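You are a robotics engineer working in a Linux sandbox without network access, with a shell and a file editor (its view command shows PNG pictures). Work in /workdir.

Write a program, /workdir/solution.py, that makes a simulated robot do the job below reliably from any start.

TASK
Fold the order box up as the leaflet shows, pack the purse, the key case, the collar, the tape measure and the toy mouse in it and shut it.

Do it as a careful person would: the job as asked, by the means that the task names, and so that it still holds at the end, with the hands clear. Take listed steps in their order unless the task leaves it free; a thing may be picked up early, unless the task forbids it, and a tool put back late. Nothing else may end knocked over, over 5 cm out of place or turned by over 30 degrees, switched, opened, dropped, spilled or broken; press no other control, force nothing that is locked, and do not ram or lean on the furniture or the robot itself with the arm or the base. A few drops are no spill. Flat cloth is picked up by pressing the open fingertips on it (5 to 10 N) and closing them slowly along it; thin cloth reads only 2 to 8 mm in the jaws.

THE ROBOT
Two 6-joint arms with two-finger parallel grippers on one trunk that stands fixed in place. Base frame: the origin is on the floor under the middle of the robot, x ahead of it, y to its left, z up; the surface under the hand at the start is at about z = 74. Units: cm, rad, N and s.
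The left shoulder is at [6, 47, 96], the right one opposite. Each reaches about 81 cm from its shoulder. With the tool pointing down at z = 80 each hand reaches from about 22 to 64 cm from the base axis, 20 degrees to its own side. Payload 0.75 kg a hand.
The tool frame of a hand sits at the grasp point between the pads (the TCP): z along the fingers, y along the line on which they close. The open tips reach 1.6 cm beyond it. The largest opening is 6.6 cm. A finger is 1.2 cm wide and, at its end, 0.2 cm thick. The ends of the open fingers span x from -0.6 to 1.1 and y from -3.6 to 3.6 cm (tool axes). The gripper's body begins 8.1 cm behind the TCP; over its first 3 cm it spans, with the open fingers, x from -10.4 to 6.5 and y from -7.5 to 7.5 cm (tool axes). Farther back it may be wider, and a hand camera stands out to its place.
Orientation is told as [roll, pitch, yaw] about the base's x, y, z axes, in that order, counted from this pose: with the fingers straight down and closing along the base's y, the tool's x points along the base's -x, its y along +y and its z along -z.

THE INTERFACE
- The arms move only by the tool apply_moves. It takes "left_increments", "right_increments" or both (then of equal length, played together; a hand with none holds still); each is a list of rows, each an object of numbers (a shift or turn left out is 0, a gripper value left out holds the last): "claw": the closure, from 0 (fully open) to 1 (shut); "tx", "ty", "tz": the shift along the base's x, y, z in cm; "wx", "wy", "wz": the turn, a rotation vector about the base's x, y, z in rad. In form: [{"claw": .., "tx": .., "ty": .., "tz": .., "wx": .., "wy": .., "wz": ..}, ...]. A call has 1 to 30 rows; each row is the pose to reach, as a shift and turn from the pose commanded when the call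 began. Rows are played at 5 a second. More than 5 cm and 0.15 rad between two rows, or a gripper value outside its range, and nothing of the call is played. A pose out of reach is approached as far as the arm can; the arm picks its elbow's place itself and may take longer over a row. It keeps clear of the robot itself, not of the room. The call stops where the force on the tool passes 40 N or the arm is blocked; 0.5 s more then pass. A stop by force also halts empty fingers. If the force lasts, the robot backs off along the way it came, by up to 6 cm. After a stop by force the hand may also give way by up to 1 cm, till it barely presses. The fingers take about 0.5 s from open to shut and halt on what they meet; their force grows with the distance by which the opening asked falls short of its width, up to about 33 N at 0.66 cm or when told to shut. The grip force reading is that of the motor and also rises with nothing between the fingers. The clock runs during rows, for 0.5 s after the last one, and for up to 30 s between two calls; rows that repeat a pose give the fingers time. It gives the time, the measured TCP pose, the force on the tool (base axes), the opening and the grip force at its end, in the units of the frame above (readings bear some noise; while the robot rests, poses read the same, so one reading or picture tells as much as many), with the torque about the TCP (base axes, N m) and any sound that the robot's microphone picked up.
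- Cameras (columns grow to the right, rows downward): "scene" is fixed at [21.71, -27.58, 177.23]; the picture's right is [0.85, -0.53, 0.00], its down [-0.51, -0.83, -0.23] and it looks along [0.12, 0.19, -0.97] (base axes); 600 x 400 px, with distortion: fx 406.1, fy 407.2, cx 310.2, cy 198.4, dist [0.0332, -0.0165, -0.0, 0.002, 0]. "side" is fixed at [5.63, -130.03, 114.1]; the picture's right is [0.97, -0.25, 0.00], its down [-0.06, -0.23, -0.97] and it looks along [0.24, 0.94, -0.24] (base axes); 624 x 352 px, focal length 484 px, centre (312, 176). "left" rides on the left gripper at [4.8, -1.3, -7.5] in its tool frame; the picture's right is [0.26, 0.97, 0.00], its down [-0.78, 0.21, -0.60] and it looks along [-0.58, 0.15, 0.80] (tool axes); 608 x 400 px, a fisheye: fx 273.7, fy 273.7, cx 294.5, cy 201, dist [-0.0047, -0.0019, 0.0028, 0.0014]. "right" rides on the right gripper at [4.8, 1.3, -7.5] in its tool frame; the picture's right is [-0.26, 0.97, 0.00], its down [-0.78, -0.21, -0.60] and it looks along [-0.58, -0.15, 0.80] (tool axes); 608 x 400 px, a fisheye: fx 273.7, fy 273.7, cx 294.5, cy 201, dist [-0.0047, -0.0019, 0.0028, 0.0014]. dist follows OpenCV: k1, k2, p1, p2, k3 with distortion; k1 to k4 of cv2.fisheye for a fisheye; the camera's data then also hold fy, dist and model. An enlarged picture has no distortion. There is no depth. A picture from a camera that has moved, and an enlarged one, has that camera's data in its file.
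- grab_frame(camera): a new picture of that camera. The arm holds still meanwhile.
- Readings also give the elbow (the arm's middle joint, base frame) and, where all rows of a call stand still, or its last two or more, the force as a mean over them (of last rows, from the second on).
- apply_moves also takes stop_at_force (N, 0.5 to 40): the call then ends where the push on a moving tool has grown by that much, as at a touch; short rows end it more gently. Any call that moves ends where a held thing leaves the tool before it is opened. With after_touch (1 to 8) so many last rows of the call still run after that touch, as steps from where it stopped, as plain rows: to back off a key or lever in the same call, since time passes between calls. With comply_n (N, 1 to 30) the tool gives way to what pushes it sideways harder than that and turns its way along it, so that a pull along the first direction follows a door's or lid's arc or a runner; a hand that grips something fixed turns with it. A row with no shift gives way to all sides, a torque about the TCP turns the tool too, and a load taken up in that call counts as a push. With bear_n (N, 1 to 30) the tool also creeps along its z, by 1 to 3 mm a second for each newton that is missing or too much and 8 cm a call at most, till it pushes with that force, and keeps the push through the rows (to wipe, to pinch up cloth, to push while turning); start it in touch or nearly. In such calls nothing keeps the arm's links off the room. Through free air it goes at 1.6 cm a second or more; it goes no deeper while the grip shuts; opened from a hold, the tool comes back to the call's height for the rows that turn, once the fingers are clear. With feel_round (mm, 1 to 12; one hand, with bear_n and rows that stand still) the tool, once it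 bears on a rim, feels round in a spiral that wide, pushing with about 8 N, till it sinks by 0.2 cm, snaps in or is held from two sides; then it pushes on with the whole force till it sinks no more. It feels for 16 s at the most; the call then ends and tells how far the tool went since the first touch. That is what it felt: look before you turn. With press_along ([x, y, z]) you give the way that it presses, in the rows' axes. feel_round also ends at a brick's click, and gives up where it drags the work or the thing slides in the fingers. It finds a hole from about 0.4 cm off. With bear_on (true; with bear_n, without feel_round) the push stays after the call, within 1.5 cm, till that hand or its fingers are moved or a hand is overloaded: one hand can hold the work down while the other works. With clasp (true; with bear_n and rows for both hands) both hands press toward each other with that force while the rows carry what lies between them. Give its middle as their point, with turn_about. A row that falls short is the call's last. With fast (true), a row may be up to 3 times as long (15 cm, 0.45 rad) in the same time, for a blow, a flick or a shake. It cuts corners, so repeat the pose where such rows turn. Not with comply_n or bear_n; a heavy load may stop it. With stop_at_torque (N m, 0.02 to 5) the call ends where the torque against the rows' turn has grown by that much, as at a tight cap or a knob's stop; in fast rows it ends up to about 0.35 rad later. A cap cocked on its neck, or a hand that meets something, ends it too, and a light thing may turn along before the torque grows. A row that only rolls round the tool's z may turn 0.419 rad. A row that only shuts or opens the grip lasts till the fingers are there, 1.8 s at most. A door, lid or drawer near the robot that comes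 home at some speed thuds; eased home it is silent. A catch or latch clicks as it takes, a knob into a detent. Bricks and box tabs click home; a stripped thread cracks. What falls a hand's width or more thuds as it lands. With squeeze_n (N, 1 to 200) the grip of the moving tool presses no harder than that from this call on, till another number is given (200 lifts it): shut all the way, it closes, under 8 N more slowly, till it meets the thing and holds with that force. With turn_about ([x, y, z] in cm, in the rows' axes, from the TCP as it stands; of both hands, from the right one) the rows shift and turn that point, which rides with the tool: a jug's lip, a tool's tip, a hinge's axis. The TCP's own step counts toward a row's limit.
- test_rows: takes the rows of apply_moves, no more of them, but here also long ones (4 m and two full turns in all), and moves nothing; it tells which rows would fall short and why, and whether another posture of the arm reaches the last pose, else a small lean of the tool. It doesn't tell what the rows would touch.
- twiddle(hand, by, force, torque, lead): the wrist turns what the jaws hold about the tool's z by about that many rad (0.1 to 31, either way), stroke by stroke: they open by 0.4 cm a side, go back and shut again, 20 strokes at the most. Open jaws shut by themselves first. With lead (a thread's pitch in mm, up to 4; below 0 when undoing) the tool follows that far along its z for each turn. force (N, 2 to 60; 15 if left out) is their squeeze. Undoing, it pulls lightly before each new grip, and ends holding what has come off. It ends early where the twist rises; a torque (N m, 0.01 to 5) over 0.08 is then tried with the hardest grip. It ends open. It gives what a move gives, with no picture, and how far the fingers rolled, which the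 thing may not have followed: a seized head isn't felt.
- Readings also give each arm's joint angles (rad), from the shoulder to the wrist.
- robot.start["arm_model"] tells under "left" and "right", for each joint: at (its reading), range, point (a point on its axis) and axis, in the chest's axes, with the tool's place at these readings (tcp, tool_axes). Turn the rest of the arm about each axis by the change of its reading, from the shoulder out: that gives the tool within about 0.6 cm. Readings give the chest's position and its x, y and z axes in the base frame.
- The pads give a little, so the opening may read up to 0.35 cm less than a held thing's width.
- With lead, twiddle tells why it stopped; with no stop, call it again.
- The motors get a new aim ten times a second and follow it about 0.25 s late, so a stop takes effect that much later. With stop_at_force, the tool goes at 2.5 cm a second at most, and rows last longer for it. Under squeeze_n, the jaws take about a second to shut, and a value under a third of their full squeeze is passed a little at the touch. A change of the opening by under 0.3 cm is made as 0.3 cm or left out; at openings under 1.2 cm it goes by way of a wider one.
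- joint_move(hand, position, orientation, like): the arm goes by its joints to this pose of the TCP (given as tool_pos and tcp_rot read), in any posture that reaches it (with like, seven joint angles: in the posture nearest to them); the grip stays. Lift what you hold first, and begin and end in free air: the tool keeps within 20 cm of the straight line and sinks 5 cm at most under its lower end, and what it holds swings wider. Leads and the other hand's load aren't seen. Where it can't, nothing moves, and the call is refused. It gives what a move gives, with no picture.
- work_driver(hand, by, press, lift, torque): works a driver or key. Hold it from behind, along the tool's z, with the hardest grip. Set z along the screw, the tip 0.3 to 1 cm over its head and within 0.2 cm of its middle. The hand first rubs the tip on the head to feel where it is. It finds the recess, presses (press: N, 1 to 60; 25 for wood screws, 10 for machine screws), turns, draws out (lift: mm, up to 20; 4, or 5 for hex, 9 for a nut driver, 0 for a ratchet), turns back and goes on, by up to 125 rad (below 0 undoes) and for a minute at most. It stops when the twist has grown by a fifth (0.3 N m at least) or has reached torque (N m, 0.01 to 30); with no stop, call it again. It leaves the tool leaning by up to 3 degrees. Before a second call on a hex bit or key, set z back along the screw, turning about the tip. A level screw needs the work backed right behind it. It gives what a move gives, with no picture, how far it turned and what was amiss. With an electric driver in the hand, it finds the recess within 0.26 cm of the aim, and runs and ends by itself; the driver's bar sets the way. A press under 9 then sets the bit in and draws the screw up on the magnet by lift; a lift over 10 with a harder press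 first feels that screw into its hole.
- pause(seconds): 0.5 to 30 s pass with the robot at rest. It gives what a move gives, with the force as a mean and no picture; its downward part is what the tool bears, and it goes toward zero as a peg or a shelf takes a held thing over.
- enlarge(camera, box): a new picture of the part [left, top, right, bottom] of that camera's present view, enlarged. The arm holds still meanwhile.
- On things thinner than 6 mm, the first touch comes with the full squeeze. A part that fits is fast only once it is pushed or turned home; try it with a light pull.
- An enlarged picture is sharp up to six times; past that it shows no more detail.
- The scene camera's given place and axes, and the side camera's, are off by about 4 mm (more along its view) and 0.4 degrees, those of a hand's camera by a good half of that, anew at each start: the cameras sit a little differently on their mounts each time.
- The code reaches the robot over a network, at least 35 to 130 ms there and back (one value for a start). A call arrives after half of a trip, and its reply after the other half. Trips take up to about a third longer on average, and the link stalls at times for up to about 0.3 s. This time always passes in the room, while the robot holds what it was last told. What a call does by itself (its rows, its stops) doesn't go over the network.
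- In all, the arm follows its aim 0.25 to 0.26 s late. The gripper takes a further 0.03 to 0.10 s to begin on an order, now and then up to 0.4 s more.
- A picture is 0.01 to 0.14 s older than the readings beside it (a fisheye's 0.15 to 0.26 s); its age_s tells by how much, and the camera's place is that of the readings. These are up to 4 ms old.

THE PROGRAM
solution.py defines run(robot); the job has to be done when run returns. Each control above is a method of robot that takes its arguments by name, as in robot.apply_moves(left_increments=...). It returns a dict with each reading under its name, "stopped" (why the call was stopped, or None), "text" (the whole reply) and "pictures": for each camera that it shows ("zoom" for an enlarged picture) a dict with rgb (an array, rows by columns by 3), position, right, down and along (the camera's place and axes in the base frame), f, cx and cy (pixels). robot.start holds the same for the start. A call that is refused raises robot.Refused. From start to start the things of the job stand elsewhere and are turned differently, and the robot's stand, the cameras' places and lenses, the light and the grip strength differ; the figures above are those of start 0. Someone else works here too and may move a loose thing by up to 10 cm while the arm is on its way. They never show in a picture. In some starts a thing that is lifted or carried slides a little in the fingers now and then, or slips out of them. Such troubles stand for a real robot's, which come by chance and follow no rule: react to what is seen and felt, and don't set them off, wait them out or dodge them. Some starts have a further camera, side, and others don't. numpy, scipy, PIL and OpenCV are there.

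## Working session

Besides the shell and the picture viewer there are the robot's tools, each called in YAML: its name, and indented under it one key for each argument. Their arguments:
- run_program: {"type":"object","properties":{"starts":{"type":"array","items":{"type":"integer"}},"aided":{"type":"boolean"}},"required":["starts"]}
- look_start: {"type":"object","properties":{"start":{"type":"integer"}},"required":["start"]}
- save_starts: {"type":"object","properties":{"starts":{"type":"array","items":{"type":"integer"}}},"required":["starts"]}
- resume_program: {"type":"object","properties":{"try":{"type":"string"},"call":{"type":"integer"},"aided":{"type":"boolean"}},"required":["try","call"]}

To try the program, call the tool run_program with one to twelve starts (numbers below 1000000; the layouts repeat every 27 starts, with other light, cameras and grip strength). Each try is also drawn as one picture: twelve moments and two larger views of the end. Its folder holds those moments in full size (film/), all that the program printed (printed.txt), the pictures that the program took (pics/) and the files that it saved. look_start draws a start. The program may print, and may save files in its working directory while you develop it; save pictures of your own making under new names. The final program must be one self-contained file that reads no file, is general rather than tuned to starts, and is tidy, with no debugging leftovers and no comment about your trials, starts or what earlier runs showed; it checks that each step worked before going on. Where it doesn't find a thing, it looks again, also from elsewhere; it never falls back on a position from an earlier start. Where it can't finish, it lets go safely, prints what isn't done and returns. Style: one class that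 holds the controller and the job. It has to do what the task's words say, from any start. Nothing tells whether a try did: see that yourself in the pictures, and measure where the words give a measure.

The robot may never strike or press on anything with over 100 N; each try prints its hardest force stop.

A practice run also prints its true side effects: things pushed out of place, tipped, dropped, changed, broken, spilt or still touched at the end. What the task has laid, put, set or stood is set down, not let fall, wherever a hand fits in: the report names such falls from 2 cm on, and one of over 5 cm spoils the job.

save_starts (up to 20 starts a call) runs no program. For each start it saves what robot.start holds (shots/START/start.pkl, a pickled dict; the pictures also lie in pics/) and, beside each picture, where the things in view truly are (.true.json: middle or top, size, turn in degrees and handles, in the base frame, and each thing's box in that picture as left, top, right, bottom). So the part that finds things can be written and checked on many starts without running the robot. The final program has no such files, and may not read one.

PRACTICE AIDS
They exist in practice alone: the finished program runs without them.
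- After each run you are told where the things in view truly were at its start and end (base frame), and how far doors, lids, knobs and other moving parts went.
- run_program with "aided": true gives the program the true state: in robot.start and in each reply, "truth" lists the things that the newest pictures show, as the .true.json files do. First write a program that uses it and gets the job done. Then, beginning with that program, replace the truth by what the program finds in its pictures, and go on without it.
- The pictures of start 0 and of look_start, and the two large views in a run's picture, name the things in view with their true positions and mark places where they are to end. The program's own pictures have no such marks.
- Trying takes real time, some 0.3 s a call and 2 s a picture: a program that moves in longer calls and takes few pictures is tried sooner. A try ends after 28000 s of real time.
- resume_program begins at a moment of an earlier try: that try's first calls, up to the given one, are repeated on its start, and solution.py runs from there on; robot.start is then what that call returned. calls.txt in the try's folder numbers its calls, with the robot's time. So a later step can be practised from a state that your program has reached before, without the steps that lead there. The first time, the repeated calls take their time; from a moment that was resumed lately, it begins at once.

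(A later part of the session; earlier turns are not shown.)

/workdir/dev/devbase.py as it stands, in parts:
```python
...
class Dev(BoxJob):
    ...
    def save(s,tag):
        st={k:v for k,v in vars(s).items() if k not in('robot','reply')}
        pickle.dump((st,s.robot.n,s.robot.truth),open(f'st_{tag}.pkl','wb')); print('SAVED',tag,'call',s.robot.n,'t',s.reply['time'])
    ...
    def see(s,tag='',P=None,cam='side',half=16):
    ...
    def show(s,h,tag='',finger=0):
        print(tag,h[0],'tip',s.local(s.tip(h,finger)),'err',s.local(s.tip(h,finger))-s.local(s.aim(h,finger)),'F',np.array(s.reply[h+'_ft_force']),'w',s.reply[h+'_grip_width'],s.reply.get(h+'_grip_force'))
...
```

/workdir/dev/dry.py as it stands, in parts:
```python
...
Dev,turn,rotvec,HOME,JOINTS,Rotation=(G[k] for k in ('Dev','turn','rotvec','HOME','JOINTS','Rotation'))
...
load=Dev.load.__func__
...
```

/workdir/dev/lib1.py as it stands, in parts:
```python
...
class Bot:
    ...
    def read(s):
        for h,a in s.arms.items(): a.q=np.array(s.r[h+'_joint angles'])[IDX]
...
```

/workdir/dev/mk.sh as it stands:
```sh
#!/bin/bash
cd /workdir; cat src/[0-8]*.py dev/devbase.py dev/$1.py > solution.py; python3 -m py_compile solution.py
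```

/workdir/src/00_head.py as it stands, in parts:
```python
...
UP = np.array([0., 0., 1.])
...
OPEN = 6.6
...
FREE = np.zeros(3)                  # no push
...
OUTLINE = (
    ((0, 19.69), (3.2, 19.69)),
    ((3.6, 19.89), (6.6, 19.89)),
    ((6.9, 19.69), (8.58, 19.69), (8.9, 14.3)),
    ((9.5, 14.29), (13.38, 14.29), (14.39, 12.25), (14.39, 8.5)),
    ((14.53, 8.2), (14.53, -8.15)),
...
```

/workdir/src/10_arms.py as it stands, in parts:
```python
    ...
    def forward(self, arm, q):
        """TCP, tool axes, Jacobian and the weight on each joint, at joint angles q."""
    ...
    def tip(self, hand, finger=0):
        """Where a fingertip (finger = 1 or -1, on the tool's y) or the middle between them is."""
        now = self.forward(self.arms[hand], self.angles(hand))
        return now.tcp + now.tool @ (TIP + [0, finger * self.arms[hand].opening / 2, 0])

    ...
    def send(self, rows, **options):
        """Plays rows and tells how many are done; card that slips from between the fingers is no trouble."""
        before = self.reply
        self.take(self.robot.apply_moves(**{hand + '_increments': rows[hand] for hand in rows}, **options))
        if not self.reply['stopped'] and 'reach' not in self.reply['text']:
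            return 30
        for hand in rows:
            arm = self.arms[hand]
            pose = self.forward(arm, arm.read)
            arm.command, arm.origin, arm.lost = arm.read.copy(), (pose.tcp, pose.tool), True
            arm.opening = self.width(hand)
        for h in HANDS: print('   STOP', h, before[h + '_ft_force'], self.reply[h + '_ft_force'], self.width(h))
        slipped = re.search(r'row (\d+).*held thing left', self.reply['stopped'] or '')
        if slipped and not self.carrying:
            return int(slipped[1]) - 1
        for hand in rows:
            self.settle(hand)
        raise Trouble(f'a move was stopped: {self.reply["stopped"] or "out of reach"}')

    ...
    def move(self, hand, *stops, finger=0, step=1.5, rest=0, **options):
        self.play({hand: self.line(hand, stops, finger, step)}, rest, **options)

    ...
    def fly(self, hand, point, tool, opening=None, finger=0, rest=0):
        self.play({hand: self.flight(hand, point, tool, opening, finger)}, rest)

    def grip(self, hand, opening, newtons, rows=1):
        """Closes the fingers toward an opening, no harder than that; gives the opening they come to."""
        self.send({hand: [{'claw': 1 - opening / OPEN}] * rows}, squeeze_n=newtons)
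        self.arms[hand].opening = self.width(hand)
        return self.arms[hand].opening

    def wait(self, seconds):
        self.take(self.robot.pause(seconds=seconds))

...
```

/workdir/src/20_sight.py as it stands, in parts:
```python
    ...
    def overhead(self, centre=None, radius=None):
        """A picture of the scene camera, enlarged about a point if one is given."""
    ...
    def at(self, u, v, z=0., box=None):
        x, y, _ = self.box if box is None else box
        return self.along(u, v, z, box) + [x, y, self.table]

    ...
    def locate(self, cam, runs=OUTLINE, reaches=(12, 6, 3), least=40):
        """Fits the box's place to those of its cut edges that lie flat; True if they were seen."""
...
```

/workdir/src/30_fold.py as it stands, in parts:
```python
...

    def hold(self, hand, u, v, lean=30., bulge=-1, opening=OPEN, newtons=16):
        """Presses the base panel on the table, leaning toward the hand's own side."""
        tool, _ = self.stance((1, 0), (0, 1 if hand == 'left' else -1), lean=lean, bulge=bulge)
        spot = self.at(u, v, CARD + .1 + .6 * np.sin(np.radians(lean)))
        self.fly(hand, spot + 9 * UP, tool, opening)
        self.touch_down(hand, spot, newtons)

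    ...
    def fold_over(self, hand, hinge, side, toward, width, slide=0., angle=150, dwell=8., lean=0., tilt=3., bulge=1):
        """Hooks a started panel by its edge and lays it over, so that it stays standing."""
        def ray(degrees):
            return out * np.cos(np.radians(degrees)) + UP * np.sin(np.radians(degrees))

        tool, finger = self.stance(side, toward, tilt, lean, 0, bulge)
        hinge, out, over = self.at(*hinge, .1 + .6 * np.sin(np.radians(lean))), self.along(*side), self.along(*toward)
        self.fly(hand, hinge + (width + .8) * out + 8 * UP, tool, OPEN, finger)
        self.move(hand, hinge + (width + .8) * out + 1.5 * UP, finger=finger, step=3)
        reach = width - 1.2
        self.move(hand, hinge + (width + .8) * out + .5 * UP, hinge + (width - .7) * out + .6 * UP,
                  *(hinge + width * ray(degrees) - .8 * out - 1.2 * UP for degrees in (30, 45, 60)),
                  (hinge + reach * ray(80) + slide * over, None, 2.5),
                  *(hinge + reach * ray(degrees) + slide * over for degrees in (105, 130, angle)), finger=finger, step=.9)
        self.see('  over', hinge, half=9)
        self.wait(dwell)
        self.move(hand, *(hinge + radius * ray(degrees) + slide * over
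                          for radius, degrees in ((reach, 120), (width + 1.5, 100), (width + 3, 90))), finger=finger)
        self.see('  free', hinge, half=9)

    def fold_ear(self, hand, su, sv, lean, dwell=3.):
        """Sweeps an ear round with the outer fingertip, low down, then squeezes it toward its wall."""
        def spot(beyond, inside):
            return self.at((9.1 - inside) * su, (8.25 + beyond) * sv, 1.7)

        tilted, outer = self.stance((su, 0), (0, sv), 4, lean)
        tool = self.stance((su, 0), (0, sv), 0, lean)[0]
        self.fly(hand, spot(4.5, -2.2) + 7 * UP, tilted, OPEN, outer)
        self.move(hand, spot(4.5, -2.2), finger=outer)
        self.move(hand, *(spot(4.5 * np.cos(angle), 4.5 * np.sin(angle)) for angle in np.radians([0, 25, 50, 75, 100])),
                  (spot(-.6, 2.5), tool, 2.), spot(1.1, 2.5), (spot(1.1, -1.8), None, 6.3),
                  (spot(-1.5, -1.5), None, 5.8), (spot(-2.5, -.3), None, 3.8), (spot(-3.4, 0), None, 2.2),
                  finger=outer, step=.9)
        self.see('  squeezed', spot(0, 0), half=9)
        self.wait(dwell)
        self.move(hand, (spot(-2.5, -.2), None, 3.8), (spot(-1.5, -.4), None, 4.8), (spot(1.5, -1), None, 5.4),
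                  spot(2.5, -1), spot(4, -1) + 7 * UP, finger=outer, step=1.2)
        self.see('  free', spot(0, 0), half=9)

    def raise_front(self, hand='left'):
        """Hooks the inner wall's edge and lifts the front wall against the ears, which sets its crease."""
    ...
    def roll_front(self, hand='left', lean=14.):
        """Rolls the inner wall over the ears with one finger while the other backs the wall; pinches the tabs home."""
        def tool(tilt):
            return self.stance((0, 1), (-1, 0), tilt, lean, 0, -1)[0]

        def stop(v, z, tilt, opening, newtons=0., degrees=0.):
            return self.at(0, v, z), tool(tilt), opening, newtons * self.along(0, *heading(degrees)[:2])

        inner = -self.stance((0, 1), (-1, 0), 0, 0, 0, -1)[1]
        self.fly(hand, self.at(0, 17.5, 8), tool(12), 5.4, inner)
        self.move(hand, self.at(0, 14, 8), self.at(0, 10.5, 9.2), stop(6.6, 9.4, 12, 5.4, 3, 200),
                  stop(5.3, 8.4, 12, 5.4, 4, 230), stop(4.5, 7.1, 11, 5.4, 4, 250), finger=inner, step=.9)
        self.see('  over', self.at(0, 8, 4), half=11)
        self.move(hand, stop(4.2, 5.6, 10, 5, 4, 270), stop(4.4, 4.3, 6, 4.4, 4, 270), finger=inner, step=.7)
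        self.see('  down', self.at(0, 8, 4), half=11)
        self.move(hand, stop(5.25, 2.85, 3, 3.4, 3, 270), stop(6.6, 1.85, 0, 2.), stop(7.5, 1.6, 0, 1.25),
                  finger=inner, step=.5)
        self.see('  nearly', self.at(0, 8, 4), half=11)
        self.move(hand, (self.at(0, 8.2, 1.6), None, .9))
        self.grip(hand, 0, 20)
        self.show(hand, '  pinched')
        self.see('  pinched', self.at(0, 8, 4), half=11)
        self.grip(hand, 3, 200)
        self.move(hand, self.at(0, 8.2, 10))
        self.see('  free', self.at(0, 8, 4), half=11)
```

resume_program:
  try: "054_start4"
  call: 220
  aided: true

```text
start 4: the program crashed; ended at 502 s after 52 calls; force stops 1, the hardest at 40 N; side effects: order box is still touched; order box front is still touched; order box inner is still touched; picture: runs/055_start4/film.png
truly, at the start (base frame, cm): order box middle [42.6, -7.2, 74.1], turned 177.0 degrees; purse middle [69.6, 16.9, 74.9], turned -94.0 degrees; order box inside top [42.6, -7.3, 74.2], turned 177.0 degrees; key case middle [57.1, 29.5, 74.9], turned 137.0 degrees; collar middle [30.9, 17.4, 74.8], turned 144.0 degrees; tape measure middle [48.4, 18.5, 74.8], turned -140.0 degrees; toy mouse middle [58.8, 14.4, 74.9], turned -17.0 degrees; brass paw type middle [33.8, 30.0, 75.1], turned -90.0 degrees; brass e type middle [41.8, 30.0, 75.1], turned -90.0 degrees; brass h type middle [33.8, 35.5, 75.1], turned -90.0 degrees; brass s type middle [49.8, 30.0, 75.1], turned -90.0 degrees; order box right side middle [30.8, -6.6, 74.1], turned to 0.0 degrees (shut 90.0, open 0.0); thumb nut middle [33.8, 44.0, 74.8], turned -90.0 degrees; order box right front ear middle [31.4, 4.5, 74.1], turned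 to -0.0 degrees (shut 90.0, open 0.0); order box front wall middle [43.2, 4.0, 74.1], turned to -0.0 degrees (shut 90.0, open 0.0); order box wall top middle [43.3, 6.9, 74.1], turned to -0.0 degrees (shut 90.0, open 0.0)
truly, at the end (base frame, cm): order box middle [40.9, -7.6, 74.1], turned -179.0 degrees; purse middle [69.6, 16.9, 74.9], turned -94.0 degrees; order box inside top [40.9, -7.7, 74.2], turned -179.0 degrees; key case middle [57.1, 29.5, 74.9], turned 137.0 degrees; collar middle [30.9, 17.4, 74.8], turned 144.0 degrees; tape measure middle [48.4, 18.5, 74.8], turned -140.0 degrees; toy mouse middle [58.8, 14.4, 74.9], turned -17.0 degrees; order box inner wall middle [40.9, -2.2, 79.6], turned to 68.7 degrees (shut 90.0, open 0.0); order box wall top middle [40.8, 0.6, 79.7], turned to 25.3 degrees (shut 90.0, open 0.0); order box front wall middle [40.8, 0.8, 76.8], turned to 92.1 degrees (shut 90.0, open 0.0); order box back wall middle [41.0, -18.7, 74.1], turned to 0.1 degrees (shut 90.0, open 0.0); order box left back ear middle [47.5, -15.8, 77.0], turned to 88.0 degrees (shut 90.0, open 0.0); order box right back ear middle [34.5, -16.1, 77.0], turned to 85.6 degrees (shut 90.0, open 0.0); order box left front ear middle [47.5, -0.3, 77.0], turned to 109.6 degrees (shut 90.0, open 0.0); order box right front ear middle [34.2, -0.5, 77.0], turned to 110.9 degrees (shut 90.0, open 0.0); order box left side middle [50.3, -7.5, 76.8], turned to 84.2 degrees (shut 90.0, open 0.0)
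truly, parts that move: order box right side turns from 90 (shut) to 0 (open) degrees: 0 at the start, 0 to 143.7 on the way, 83.8 at the end; order box right front ear turns from 90 (shut) to 0 (open) degrees: -0 at the start, -11.9 to 155.4 on the way, 110.9 at the end; order box front wall turns from 90 (shut) to 0 (open) degrees: -0 at the start, -0 to 92.7 on the way, 92.1 at the end; order box wall top turns from 90 (shut) to 0 (open) degrees: -0 at the start, -0 to 39.2 on the way, 25.3 at the end; order box right back ear turns from 90 (shut) to 0 (open) degrees: 0.1 at the start, -11.9 to 150.6 on the way, 85.6 at the end; order box back wall turns from 90 (shut) to 0 (open) degrees: 0 at the start, -0.1 to 0.2 on the way, 0.1 at the end; order box right lid wing turns from 90 (shut) to 0 (open) degrees: 14.7 at the start, 14.7 to 14.7 on the way, 14.7 at the end; order box lid turns from 90 (shut) to 0 (open) degrees: -0 at the start, -0 to 0.1 on the way, 0 at the end
12
SAVED e call 238 t 433.1
held [40.9, -7.4, 74.1] 1 0 RBE86 LBE88 LF13 RS85 LS82 IW12 RLW15 LLW12
SAVED r call 243 t 440.3
ear -1
  squeezed [40.9, -7.5, 74.1] 1 0 RFE155 RBE86 LBE88 LF13 RS90 LS82 IW12 RLW15 LLW12
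  free [40.9, -7.5, 74.1] 1 0 RFE89 RBE86 LBE88 LF13 RS84 LS82 IW12 RLW15 LLW12
ear 1
  squeezed [40.9, -7.5, 74.1] 1 0 RFE89 LFE154 RBE86 LBE88 LF13 RS84 LS88 IW12 RLW15 LLW12
  free [40.9, -7.5, 74.1] 1 0 RFE89 LFE89 RBE86 LBE88 LF13 RS84 LS83 IW12 RLW15 LLW12
SAVED f call 259 t 476.8
  up [40.9, -7.5, 74.1] 1 0 RFE89 LFE93 RBE86 LBE88 LF13 RS84 LS83 WT9 FW91 IW24 RLW15 LLW12
  free [40.9, -7.5, 74.1] 1 0 RFE89 LFE89 RBE86 LBE88 LF13 RS84 LS83 FW48 IW14 RLW15 LLW12
SAVED u call 266 t 492.1
  over [40.9, -7.5, 74.1] 1 0 RFE113 LFE109 RBE86 LBE88 LF13 RS84 LS82 WT39 FW93 IW38 RLW15 LLW12
  down [40.9, -7.5, 74.1] 1 0 RFE110 LFE108 RBE86 LBE88 LF13 RS84 LS84 WT30 FW92 IW62 RLW15 LLW12
NOTE 272 ['stopped in row 5 (left hand): the force on the tool passed its limit at 40 N (the readings are from after the stop); the commanded pose is now the measured one']
   STOP left [-11.3, 18.1, 18.0] [8.1, -14.5, 4.2] 4.49
   STOP right [-0.9, -0.8, 19.8] [-1.9, -1.2, 1.4] 0.0
Traceback (most recent call last):
  File "solution.py", line 796, in run
    j.roll_front(); j.save('g')
    ~~~~~~~~~~~~^^
  File "solution.py", line 719, in roll_front
    self.move(hand, stop(5.25, 2.85, 3, 3.4, 3, 270), stop(6.6, 1.85, 0, 2.), stop(7.5, 1.6, 0, 1.25),
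    ~~~~~~~~~^^^^^^^^^^^^^^^^^^^^^^^^^^^^^^^^^^^^^^^^^^^^^^^^^^^^^^^^^^^^^^^^^^^^^^^^^^^^^^^^^^^^^^^^^
  File "solution.py", line 303, in move
    self.play({hand: self.line(hand, stops, finger, step)}, rest, **options)
    ~~~~~~~~~^^^^^^^^^^^^^^^^^^^^^^^^^^^^^^^^^^^^^^^^^^^^^^^^^^^^^^^^^^^^^^^
  File "solution.py", line 277, in play
    first += self.send(rows, **options)
             ~~~~~~~~~^^^^^^^^^^^^^^^^^
  File "solution.py", line 297, in send
    raise Trouble(f'a move was stopped: {self.reply["stopped"] or "out of reach"}')
<run_path>.Trouble: a move was stopped: stopped in row 5 (left hand): the force on the tool passed its limit at 40 N (the readings are from after the stop); the commanded pose is now the measured one
```

```bash
cd /workdir && grep -n "STOP\|NOTE" runs/055_start4/printed.txt | cut -c1-200; python3 dev/mont.py 055 3 1 -- 2>/dev/null; python3 dev/mont.py 055 3 1 -6: film/*end*.png; ls runs/055_start4/film
```

```text
24:NOTE 272 ['stopped in row 5 (left hand): the force on the tool passed its limit at 40 N (the readings are from after the stop); the commanded pose is now the measured one']
25:   STOP left [-11.3, 18.1, 18.0] [8.1, -14.5, 4.2] 4.49
26:   STOP right [-0.9, -0.8, 19.8] [-1.9, -1.2, 1.4] 0.0
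/workdir/runs/055_start4 6
00_331s.png
01_351s.png
02_351s.png
03_374s.png
04_396s.png
05_418s.png
06_418s.png
07_442s.png
08_468s.png
09_494s.png
10_494s.png
11_502s.png
```

View /workdir/dev/v.png

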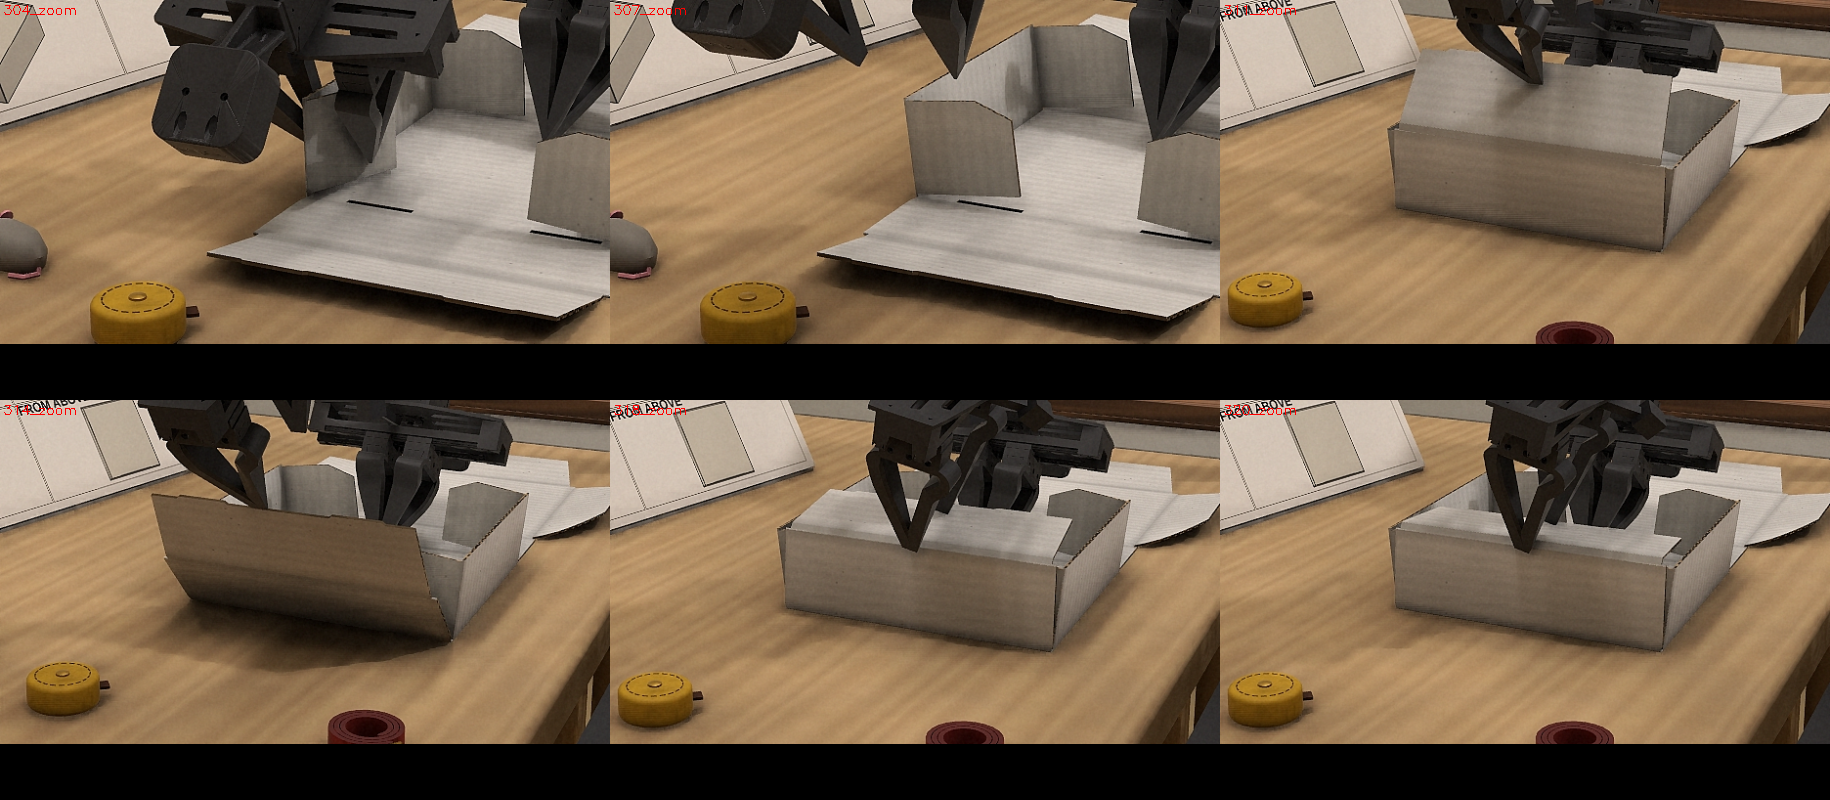

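```bash
cd /workdir && python3 - <<'EOF'
p='src/30_fold.py'; s=open(p).read()
s=s.replace('''        self.see('  over', hinge, half=9)
        self.wait(dwell)
''','''        self.insist(hand, hinge + reach * ray(angle) + slide * over, ray(angle + 90), finger)
        d=self.tip(hand,finger)-hinge; print('  tip angle',round(np.degrees(np.arctan2(d[2],d@out))),'r',round(np.hypot(d[2],d@out),1),'push',np.linalg.norm(self.arms[hand].push).round())
        self.see('  over', hinge, half=9)
        self.wait(dwell)
''')
s=s.replace('''        self.move(hand, *(hinge + radius * ray(degrees) + slide * over
                          for radius, degrees in ((reach, 120), (width + 1.5, 100), (width + 3, 90))), finger=finger)''','''        self.move(hand, *((hinge + radius * ray(degrees) + slide * over, None, None, FREE)
                          for radius, degrees in ((reach, 125), (width + 1.5, 105), (width + 3, 95))), finger=finger)''')
s=s.replace('''    def hold(self''','''    def insist(self, hand, point, direction, finger=0, most=22):
        """Pushes harder along a direction till the fingertip has come as far as this point."""
        push = max(self.arms[hand].push @ direction, 0)
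        for _ in range(5):
            short = (point - self.tip(hand, finger)) @ direction
            if short < .12 or push >= most:
                break
            push = min(push + 2 + 7 * short, most)
            self.move(hand, (point, None, None, push * direction), finger=finger, rest=1)

    def hold(self''')
open(p,'w').write(s)
p='src/10_arms.py'; s=open(p).read()
s=s.replace('''        for hand in rows:
            arm = self.arms[hand]
            pose = self.forward(arm, arm.read)
''','''        for hand in rows:
            arm = self.arms[hand]
            pose = self.forward(arm, arm.read)
''')
open(p,'w').write(s)
EOF
cat > dev/x2.py <<'EOF'
def run(robot):
    j=Dev.load(robot,'054_start4','c'); at=j.at; dry=getattr(j,'dry',0); j.verbose=0
    def refit(runs=OUTLINE):
        if not dry: b=j.box.copy(); print('refit',j.locate(j.overhead(at(0,-7),30),runs),(j.box-b)*[1,1,57])
    FLAT=OUTLINE[6:]
    print('near'); j.fold_over('right',(-9.1,-2),(-1,0),(0,-1),5.43,slide=4,lean=6,tilt=8,angle=156); refit(FLAT)
    print('far'); j.fold_over('right',(9.1,-3),(1,0),(0,-1),5.43,slide=2,lean=16,angle=156); refit(FLAT)
    j.save('w')
    for su in (1,-1):
        print('ear',su); j.fold_ear('right',su,-1,18); refit(FLAT)
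    j.save('e')
    j.move('left',(at(0,5,.6),None,None,FREE),at(0,8,12),step=3)
    j.hold('right',0,-3.6,35,1,opening=0,newtons=18); j.see('held'); j.save('r')
    for su in (-1,1):
        print('ear',su); j.fold_ear('left',su,1,30 if su>0 else 20)
    j.save('f')
    j.raise_front(); j.save('u')
    j.roll_front(); j.save('g')
EOF
grep SAVED runs/054_start4/printed.txt; dev/mk.sh x2; python3 dev/dry.py 2>&1 | grep "!!\|dry\|Error\|Trouble"
```

```text
SAVED c call 204 t 354.7
SAVED w call 220 t 396.1
dry end t= 146.60000000000002
```

resume_program:
  try: "054_start4"
  call: 204
  aided: true

```text
start 4: the program ran to its end; ended at 510 s after 78 calls; force stops 0; side effects: order box is still touched; picture: runs/056_start4/film.png
truly, at the start (base frame, cm): order box middle [42.6, -7.2, 74.1], turned 177.0 degrees; purse middle [69.6, 16.9, 74.9], turned -94.0 degrees; order box inside top [42.6, -7.3, 74.2], turned 177.0 degrees; key case middle [57.1, 29.5, 74.9], turned 137.0 degrees; collar middle [30.9, 17.4, 74.8], turned 144.0 degrees; tape measure middle [48.4, 18.5, 74.8], turned -140.0 degrees; toy mouse middle [58.8, 14.4, 74.9], turned -17.0 degrees; brass paw type middle [33.8, 30.0, 75.1], turned -90.0 degrees; brass e type middle [41.8, 30.0, 75.1], turned -90.0 degrees; brass h type middle [33.8, 35.5, 75.1], turned -90.0 degrees; brass s type middle [49.8, 30.0, 75.1], turned -90.0 degrees; order box right side middle [30.8, -6.6, 74.1], turned to 0.0 degrees (shut 90.0, open 0.0); thumb nut middle [33.8, 44.0, 74.8], turned -90.0 degrees; order box right front ear middle [31.4, 4.5, 74.1], turned to -0.0 degrees (shut 90.0, open 0.0); order box front wall middle [43.2, 4.0, 74.1], turned to -0.0 degrees (shut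 90.0, open 0.0); order box wall top middle [43.3, 6.9, 74.1], turned to -0.0 degrees (shut 90.0, open 0.0)
truly, at the end (base frame, cm): order box middle [41.0, -7.7, 74.1], turned -173.0 degrees; purse middle [69.6, 16.9, 74.9], turned -94.0 degrees; order box inside top [41.0, -7.9, 74.2], turned -173.0 degrees; key case middle [57.1, 29.5, 74.9], turned 137.0 degrees; collar middle [30.9, 17.4, 74.8], turned 144.0 degrees; tape measure middle [48.4, 18.5, 74.8], turned -140.0 degrees; toy mouse middle [58.8, 14.4, 74.9], turned -17.0 degrees; order box inner wall middle [39.8, 1.5, 80.7], turned to 40.3 degrees (shut 90.0, open 0.0); order box back wall middle [42.3, -18.8, 74.1], turned to 0.3 degrees (shut 90.0, open 0.0); order box right back ear middle [35.5, -16.8, 77.0], turned to 88.3 degrees (shut 90.0, open 0.0); order box wall top middle [39.6, 3.6, 78.8], turned to 46.0 degrees (shut 90.0, open 0.0); order box front wall middle [39.8, 2.2, 76.3], turned to 55.6 degrees (shut 90.0, open 0.0); order box right side middle [31.7, -8.9, 76.8], turned to 84.5 degrees (shut 90.0, open 0.0); order box left side middle [50.2, -6.6, 76.8], turned to 86.6 degrees (shut 90.0, open 0.0); order box left front ear middle [49.6, 4.4, 76.7], turned to -15.2 degrees (shut 90.0, open 0.0); order box left back ear middle [54.0, -14.8, 76.6], turned to -82.2 degrees (shut 90.0, open 0.0)
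truly, parts that move: order box right side turns from 90 (shut) to 0 (open) degrees: 0 at the start, 0 to 158.5 on the way, 84.5 at the end; order box right front ear turns from 90 (shut) to 0 (open) degrees: -0 at the start, -62.7 to 0.1 on the way, -32.6 at the end; order box front wall turns from 90 (shut) to 0 (open) degrees: -0 at the start, -0.3 to 96.8 on the way, 55.6 at the end; order box wall top turns from 90 (shut) to 0 (open) degrees: -0 at the start, -0 to 84.9 on the way, 46 at the end; order box right back ear turns from 90 (shut) to 0 (open) degrees: 0.1 at the start, -62.6 to 155 on the way, 88.3 at the end; order box back wall turns from 90 (shut) to 0 (open) degrees: 0 at the start, -0.1 to 0.7 on the way, 0.3 at the end; order box right lid wing turns from 90 (shut) to 0 (open) degrees: 14.7 at the start, 14.7 to 14.7 on the way, 14.7 at the end; order box lid turns from 90 (shut) to 0 (open) degrees: -0 at the start, -0.1 to 0.1 on the way, -0.1 at the end
near
  tip angle 154 r 4.1 push 6.0
  over [40.6, -7.4, 74.1] 1 0 RFE-43 RBE-43 LF13 RS155 LS13 IW12 RLW15 LLW12
  free [40.6, -7.4, 74.1] 1 0 RFE-33 RBE-33 LF13 RS94 LS13 IW12 RLW15 LLW12
refit True [0.26 0.02 0.77]
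far
  tip angle 155 r 4.1 push 12.0
  over [40.5, -7.4, 74.1] 1 0 RFE-33 LFE-41 RBE-33 LBE-41 LF13 RS94 LS154 IW12 RLW15 LLW12
  free [40.4, -7.4, 74.1] 0 0 RFE-33 LFE-44 RBE-33 LBE-41 LF13 RS94 LS97 IW12 RLW15 LLW12
refit True [ 0.14 -0.02 -1.26]
SAVED w call 223 t 399.7
ear 1
  squeezed [41.1, -7.2, 74.1] 4 0 RFE-33 LFE-44 RBE-33 LBE-140 LF13 RS94 LS112 IW12 RLW15 LLW12
  free [41.1, -7.2, 74.1] 4 0 RFE-33 LFE-44 RBE-33 LBE-81 LF13 RS94 LS97 IW12 RLW15 LLW12
refit False [0. 0. 0.]
ear -1
  squeezed [41.0, -7.2, 74.1] 4 0 RFE-33 LFE-43 RBE155 LBE-81 LF13 RS90 LS97 IW12 RLW15 LLW12
  free [41.0, -7.2, 74.1] 4 0 RFE-33 LFE-43 RBE89 LBE-81 LF13 RS89 LS97 IW12 RLW15 LLW12
refit False [0. 0. 0.]
SAVED e call 241 t 436.2
held [41.3, -7.5, 74.1] 4 0 RFE-33 LFE-43 RBE88 LBE-81 LF13 RS89 LS97 IW12 RLW15 LLW12
SAVED r call 246 t 443.4
ear -1
  squeezed [40.9, -7.6, 74.1] 7 0 RFE-23 LFE-43 RBE88 LBE-81 LF13 RS81 LS96 IW12 RLW15 LLW12
  free [40.9, -7.6, 74.1] 7 0 RFE-22 LFE-43 RBE88 LBE-81 LF13 RS81 LS96 IW12 RLW15 LLW12
ear 1
  squeezed [40.9, -7.7, 74.1] 7 0 RFE-22 LFE-12 RBE88 LBE-81 LF13 RS84 LS97 IW12 RLW15 LLW12
  free [40.9, -7.7, 74.1] 7 0 RFE-22 LFE-12 RBE88 LBE-81 LF13 RS84 LS97 IW12 RLW15 LLW12
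SAVED f call 262 t 479.3
  up [40.9, -7.7, 74.1] 7 0 RFE-22 LFE-30 RBE88 LBE-81 LF13 RS84 LS87 WT8 FW91 IW24 RLW15 LLW12
  free [40.9, -7.7, 74.1] 7 0 RFE-22 LFE-14 RBE88 LBE-81 LF13 RS84 LS87 FW48 IW14 RLW15 LLW12
SAVED u call 269 t 494.7
  over [40.9, -7.7, 74.1] 7 0 RFE-22 LFE-30 RBE88 LBE-81 LF13 RS84 LS86 WT26 FW96 IW45 RLW15 LLW12
  down [40.9, -7.7, 74.1] 7 0 RFE-31 LFE-30 RBE88 LBE-81 LF13 RS84 LS86 WT58 FW97 IW57 RLW15 LLW12
  nearly [41.0, -7.7, 74.1] 7 0 RFE-33 LFE-36 RBE88 LBE-81 LF13 RS84 LS86 WT84 FW96 IW75 RLW15 LLW12
  pinched l tip [0.15 7.93 2.62] err [ 0.15 -0.27  1.02] F [ 2.8 -5.7  0.7] w 1.57 18.0
  pinched [41.0, -7.7, 74.1] 7 0 RFE-33 LFE-36 RBE88 LBE-81 LF13 RS84 LS87 WT85 FW93 IW78 RLW15 LLW12
  free [41.0, -7.7, 74.1] 7 0 RFE-33 LFE-15 RBE88 LBE-82 LF13 RS84 LS87 WT46 FW56 IW40 RLW15 LLW12
SAVED g call 282 t 509.9
```

```bash
cd /workdir && head -24 runs/056_start4/printed.txt | cut -c1-200; python3 dev/mont.py 056 4 .75 -12:
```

```text
near
  tip angle 154 r 4.1 push 6.0
  over [40.6, -7.4, 74.1] 1 0 RFE-43 RBE-43 LF13 RS155 LS13 IW12 RLW15 LLW12
  free [40.6, -7.4, 74.1] 1 0 RFE-33 RBE-33 LF13 RS94 LS13 IW12 RLW15 LLW12
refit True [0.26 0.02 0.77]
far
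  tip angle 155 r 4.1 push 12.0
  over [40.5, -7.4, 74.1] 1 0 RFE-33 LFE-41 RBE-33 LBE-41 LF13 RS94 LS154 IW12 RLW15 LLW12
  free [40.4, -7.4, 74.1] 0 0 RFE-33 LFE-44 RBE-33 LBE-41 LF13 RS94 LS97 IW12 RLW15 LLW12
refit True [ 0.14 -0.02 -1.26]
SAVED w call 223 t 399.7
ear 1
  squeezed [41.1, -7.2, 74.1] 4 0 RFE-33 LFE-44 RBE-33 LBE-140 LF13 RS94 LS112 IW12 RLW15 LLW12
  free [41.1, -7.2, 74.1] 4 0 RFE-33 LFE-44 RBE-33 LBE-81 LF13 RS94 LS97 IW12 RLW15 LLW12
refit False [0. 0. 0.]
ear -1
  squeezed [41.0, -7.2, 74.1] 4 0 RFE-33 LFE-43 RBE155 LBE-81 LF13 RS90 LS97 IW12 RLW15 LLW12
  free [41.0, -7.2, 74.1] 4 0 RFE-33 LFE-43 RBE89 LBE-81 LF13 RS89 LS97 IW12 RLW15 LLW12
refit False [0. 0. 0.]
SAVED e call 241 t 436.2
held [41.3, -7.5, 74.1] 4 0 RFE-33 LFE-43 RBE88 LBE-81 LF13 RS89 LS97 IW12 RLW15 LLW12
SAVED r call 246 t 443.4
ear -1
  squeezed [40.9, -7.6, 74.1] 7 0 RFE-23 LFE-43 RBE88 LBE-81 LF13 RS81 LS96 IW12 RLW15 LLW12
/workdir/runs/056_start4 12
```

View /workdir/dev/v.png

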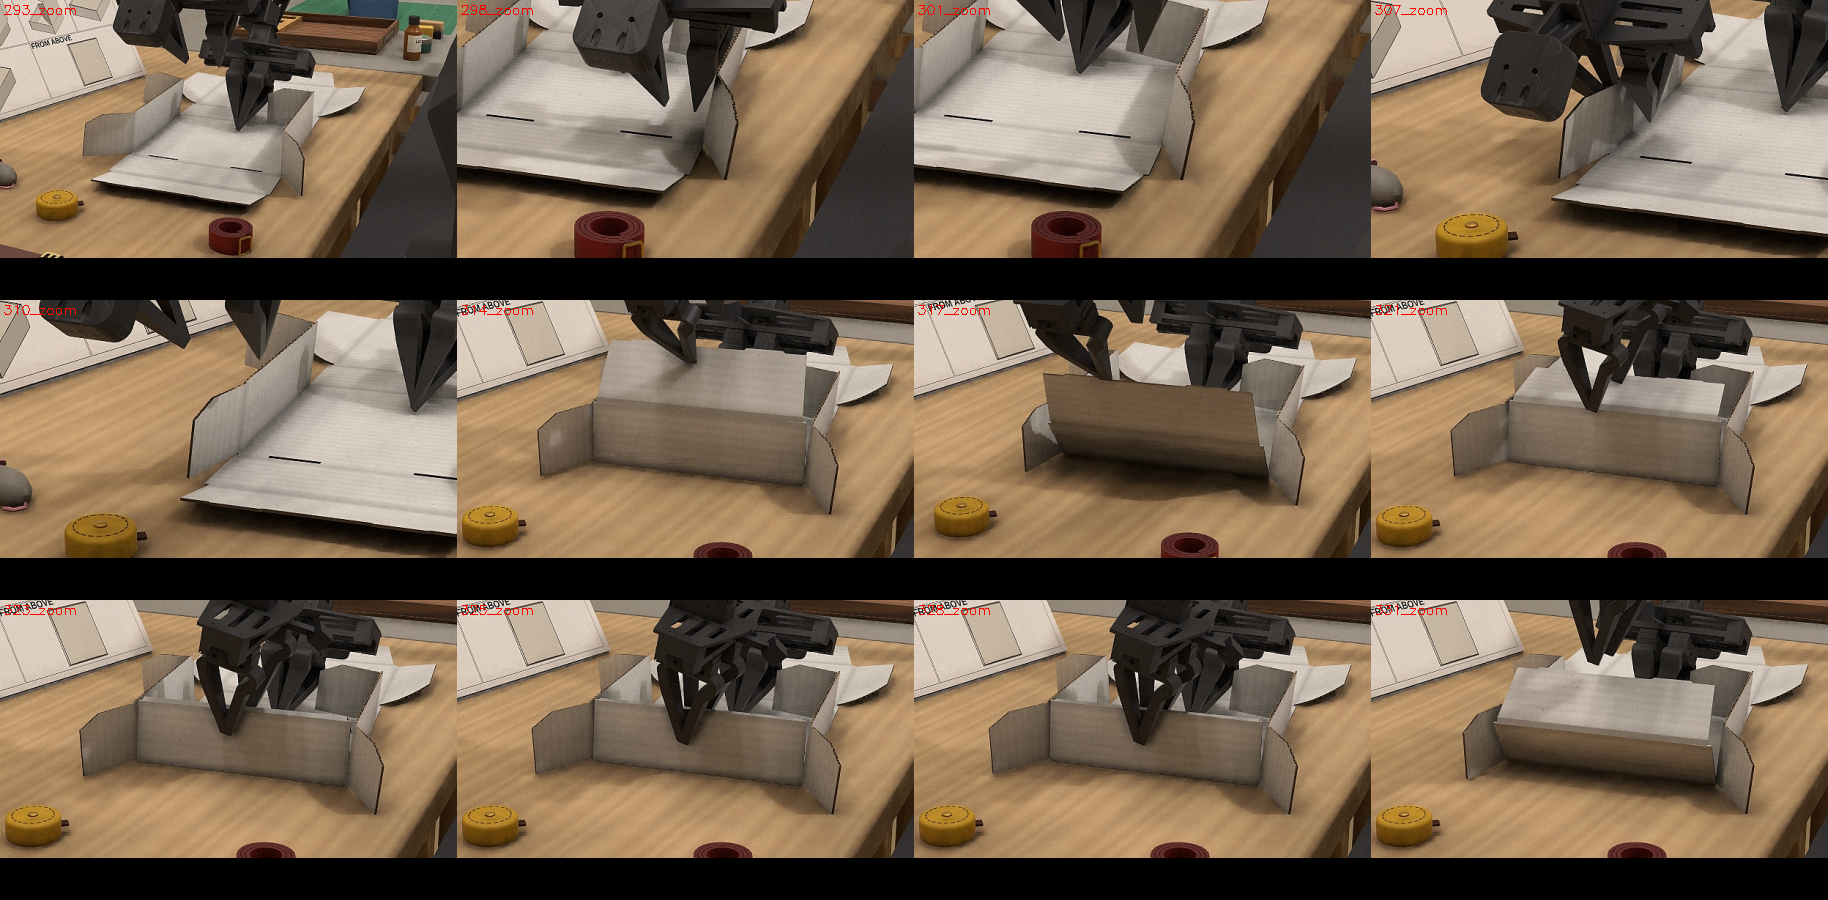

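```bash
cd /workdir && python3 - <<'EOF'
p='src/30_fold.py'; s=open(p).read()
s=s.replace('''        self.fly(hand, spot(4.5, -2.2) + 7 * UP, tilted, OPEN, outer)
        self.move(hand, spot(4.5, -2.2), finger=outer)
        self.move(hand, *(spot(4.5 * np.cos(angle), 4.5 * np.sin(angle)) for angle in np.radians([0, 25, 50, 75, 100])),
''','''        self.fly(hand, spot(3.4, -3.8) + 7 * UP, tilted, OPEN, outer)
        self.move(hand, spot(3.4, -3.8), finger=outer)
        self.move(hand, *(spot(4.5 * np.cos(angle), 4.5 * np.sin(angle)) for angle in np.radians(range(-25, 101, 25))),
''')
s=s.replace('''        self.see('  over', self.at(0, 8, 4), half=11)
        self.move(hand, stop(4.2''','''        self.see('  over', self.at(0, 8, 4), half=11); self.show(hand,'  ',inner)
        self.move(hand, stop(4.2''')
s=s.replace("self.see('  down', self.at(0, 8, 4), half=11)","self.see('  down', self.at(0, 8, 4), half=11); self.show(hand,'  ',inner)")
s=s.replace("self.see('  nearly', self.at(0, 8, 4), half=11)","self.see('  nearly', self.at(0, 8, 4), half=11); self.show(hand,'  ',inner)")
s=s.replace("self.grip(hand, 0, 20)","self.grip(hand, 0, 200)")
open(p,'w').write(s)
p='dev/x2.py'; s=open(p).read()
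s=s.replace('angle=156','angle=148,dwell=6')
open(p,'w').write(s)
EOF
dev/mk.sh x2; python3 dev/dry.py 2>&1 | grep "!!\|dry\|Error\|Trouble"; python3 - <<'EOF'
import json,glob,numpy as np
for k in range(27):
    f=glob.glob(f'/workdir/shots/{k}/pics/*scene.json')[0]; d=json.load(open(f)); print(k,np.round(d['position']),round(d['f']),bool(glob.glob(f'/workdir/shots/{k}/pics/*side.json')),end=' | ')
EOF
```

```text
dry end t= 144.60000000000002
0 [ 22. -28. 177.] 406 True | 1 [  6. -31. 209.] 539 True | 2 [ 24.  -7. 181.] 338 True | 3 [ 23. -17. 178.] 391 True | 4 [ 20.  37. 206.] 523 True | 5 [ 29.  10. 177.] 427 True | 6 [ 18.  15. 178.] 339 True | 7 [ -6. -29. 206.] 539 True | 8 [ -8. -19. 213.] 539 True | 9 [ 22.  -4. 182.] 292 True | 10 [ 25. -14. 179.] 447 True | 11 [  4. -16. 207.] 539 True | 12 [ 14.  19. 177.] 350 True | 13 [ 18. -14. 177.] 383 True | 14 [ 21. -32. 183.] 433 True | 15 [ 67. -14. 174.] 484 True | 16 [  5.  26. 175.] 365 True | 17 [ -8. -14. 207.] 539 True | 18 [-11. -20. 214.] 539 True | 19 [ 25.   4. 178.] 376 True | 20 [ 10.  31. 177.] 416 True | 21 [ 25. -33. 177.] 378 True | 22 [ 33.   3. 180.] 306 True | 23 [ 18.  31. 179.] 402 True | 24 [  0.  -0. 212.] 539 True | 25 [ 29. -19. 180.] 423 True | 26 [ 16. -32. 178.] 361 True | 
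```

resume_program:
  try: "054_start4"
  call: 204
  aided: true

```text
start 4: the program crashed; ended at 461 s after 53 calls; force stops 0; side effects: order box is still touched; picture: runs/057_start4/film.png
truly, at the start (base frame, cm): order box middle [42.6, -7.2, 74.1], turned 177.0 degrees; purse middle [69.6, 16.9, 74.9], turned -94.0 degrees; order box inside top [42.6, -7.3, 74.2], turned 177.0 degrees; key case middle [57.1, 29.5, 74.9], turned 137.0 degrees; collar middle [30.9, 17.4, 74.8], turned 144.0 degrees; tape measure middle [48.4, 18.5, 74.8], turned -140.0 degrees; toy mouse middle [58.8, 14.4, 74.9], turned -17.0 degrees; brass paw type middle [33.8, 30.0, 75.1], turned -90.0 degrees; brass e type middle [41.8, 30.0, 75.1], turned -90.0 degrees; brass h type middle [33.8, 35.5, 75.1], turned -90.0 degrees; brass s type middle [49.8, 30.0, 75.1], turned -90.0 degrees; order box right side middle [30.8, -6.6, 74.1], turned to 0.0 degrees (shut 90.0, open 0.0); thumb nut middle [33.8, 44.0, 74.8], turned -90.0 degrees; order box right front ear middle [31.4, 4.5, 74.1], turned to -0.0 degrees (shut 90.0, open 0.0); order box front wall middle [43.2, 4.0, 74.1], turned to -0.0 degrees (shut 90.0, open 0.0); order box wall top middle [43.3, 6.9, 74.1], turned to -0.0 degrees (shut 90.0, open 0.0)
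truly, at the end (base frame, cm): order box middle [41.0, -6.7, 74.1], turned -180.0 degrees; purse middle [69.6, 16.9, 74.9], turned -94.0 degrees; order box inside top [41.0, -6.8, 74.2], turned -180.0 degrees; key case middle [57.1, 29.5, 74.9], turned 137.0 degrees; collar middle [30.9, 17.4, 74.8], turned 144.0 degrees; tape measure middle [48.4, 18.5, 74.8], turned -140.0 degrees; toy mouse middle [58.8, 14.4, 74.9], turned -17.0 degrees; order box back wall middle [41.0, -17.9, 74.1], turned to 0.1 degrees (shut 90.0, open 0.0); order box left back ear middle [47.5, -15.1, 77.0], turned to 87.7 degrees (shut 90.0, open 0.0); order box right back ear middle [34.6, -15.1, 77.0], turned to 87.7 degrees (shut 90.0, open 0.0); order box left side middle [50.3, -6.7, 76.8], turned to 84.9 degrees (shut 90.0, open 0.0); order box right side middle [31.7, -6.7, 76.8], turned to 86.1 degrees (shut 90.0, open 0.0); order box right front ear middle [32.3, 4.3, 76.8], turned to 11.7 degrees (shut 90.0, open 0.0); order box front wall middle [41.0, 4.4, 74.1], turned to 0.2 degrees (shut 90.0, open 0.0); order box wall top middle [41.0, 7.4, 74.1], turned to 0.2 degrees (shut 90.0, open 0.0); order box inner wall middle [41.0, 10.2, 74.7], turned to 11.7 degrees (shut 90.0, open 0.0)
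truly, parts that move: order box right side turns from 90 (shut) to 0 (open) degrees: 0 at the start, 0 to 149.6 on the way, 86.1 at the end; order box right front ear turns from 90 (shut) to 0 (open) degrees: -0 at the start, -27.7 to 11.7 on the way, 11.7 at the end; order box front wall turns from 90 (shut) to 0 (open) degrees: -0 at the start, -0 to 0.2 on the way, 0.2 at the end; order box wall top turns from 90 (shut) to 0 (open) degrees: -0 at the start, -0 to 0.2 on the way, 0.2 at the end; order box inner wall turns from 90 (shut) to 0 (open) degrees: 11.7 at the start, 11.7 to 11.7 on the way, 11.7 at the end; order box left front ear turns from 90 (shut) to 0 (open) degrees: 0.2 at the start, -33.3 to 0.2 on the way, -14.4 at the end; order box left side turns from 90 (shut) to 0 (open) degrees: 12.6 at the start, 12.6 to 151.5 on the way, 84.9 at the end; order box right back ear turns from 90 (shut) to 0 (open) degrees: 0.1 at the start, -27.7 to 151.5 on the way, 87.7 at the end
5]
SAVED w call 223 t 395.1
ear 1
  squeezed [40.5, -7.4, 74.1] 1 0 RFE-12 LFE-14 RBE-12 LBE153 LF13 RS88 LS86 IW12 RLW15 LLW12
  free [40.5, -7.4, 74.1] 1 0 RFE-12 LFE-14 RBE-12 LBE88 LF13 RS88 LS85 IW12 RLW15 LLW12
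refit True [-0.14  0.05  0.31]
ear -1
NOTE 236 ['stopped in row 6 (right hand): the held thing left the tool; the commanded pose is now the measured one']
   STOP left [0.5, -1.3, 19.8] [-4.8, 6.5, 2.6] 3.86
   STOP right [-6.6, -6.8, 3.8] [-2.7, -2.6, 0.4] 2.13
  squeezed [40.8, -7.3, 74.1] 1 0 RFE-12 LFE-14 RBE151 LBE88 LF13 RS93 LS85 IW12 RLW15 LLW12
  free [41.0, -6.7, 74.1] 0 0 RFE-12 LFE-14 RBE88 LBE88 LF13 RS85 LS85 IW12 RLW15 LLW12
refit True [ 0.58  0.74 -0.56]
SAVED e call 242 t 434.0
held [41.0, -6.7, 74.1] 0 0 RFE-12 LFE-14 RBE88 LBE88 LF13 RS85 LS85 IW12 RLW15 LLW12
SAVED r call 248 t 442.3
ear -1
  squeezed [41.0, -6.7, 74.1] 0 0 RFE12 LFE-14 RBE88 LBE88 LF13 RS86 LS85 IW12 RLW15 LLW12
  free [41.0, -6.7, 74.1] 0 0 RFE12 LFE-14 RBE88 LBE88 LF13 RS86 LS85 IW12 RLW15 LLW12
ear 1
Traceback (most recent call last):
  File "solution.py", line 808, in run
    print('ear',su); j.fold_ear('left',su,1,30 if su>0 else 20)
                     ~~~~~~~~~~^^^^^^^^^^^^^^^^^^^^^^^^^^^^^^^^
  File "solution.py", line 689, in fold_ear
    self.fly(hand, spot(3.4, -3.8) + 7 * UP, tilted, OPEN, outer)
    ~~~~~~~~^^^^^^^^^^^^^^^^^^^^^^^^^^^^^^^^^^^^^^^^^^^^^^^^^^^^^
  File "solution.py", line 327, in fly
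    self.play({hand: self.flight(hand, point, tool, opening, finger)}, rest)
    ~~~~~~~~~^^^^^^^^^^^^^^^^^^^^^^^^^^^^^^^^^^^^^^^^^^^^^^^^^^^^^^^^^^^^^^^
  File "solution.py", line 277, in play
    first += self.send(rows, **options)
             ~~~~~~~~~^^^^^^^^^^^^^^^^^
  File "solution.py", line 283, in send
    self.take(self.robot.apply_moves(**{hand + '_increments': rows[hand] for hand in rows}, **options))
              ~~~~~~~~~~~~~~~~~~~~~~^^^^^^^^^^^^^^^^^^^^^^^^^^^^^^^^^^^^^^^^^^^^^^^^^^^^^^^^^^^^^^^^^^
  File "solution.py", line 753, in call
    r=f(**kw); s.n+=1; s._note(r)
Refused: row 2 steps farther than a row can; nothing moved
```

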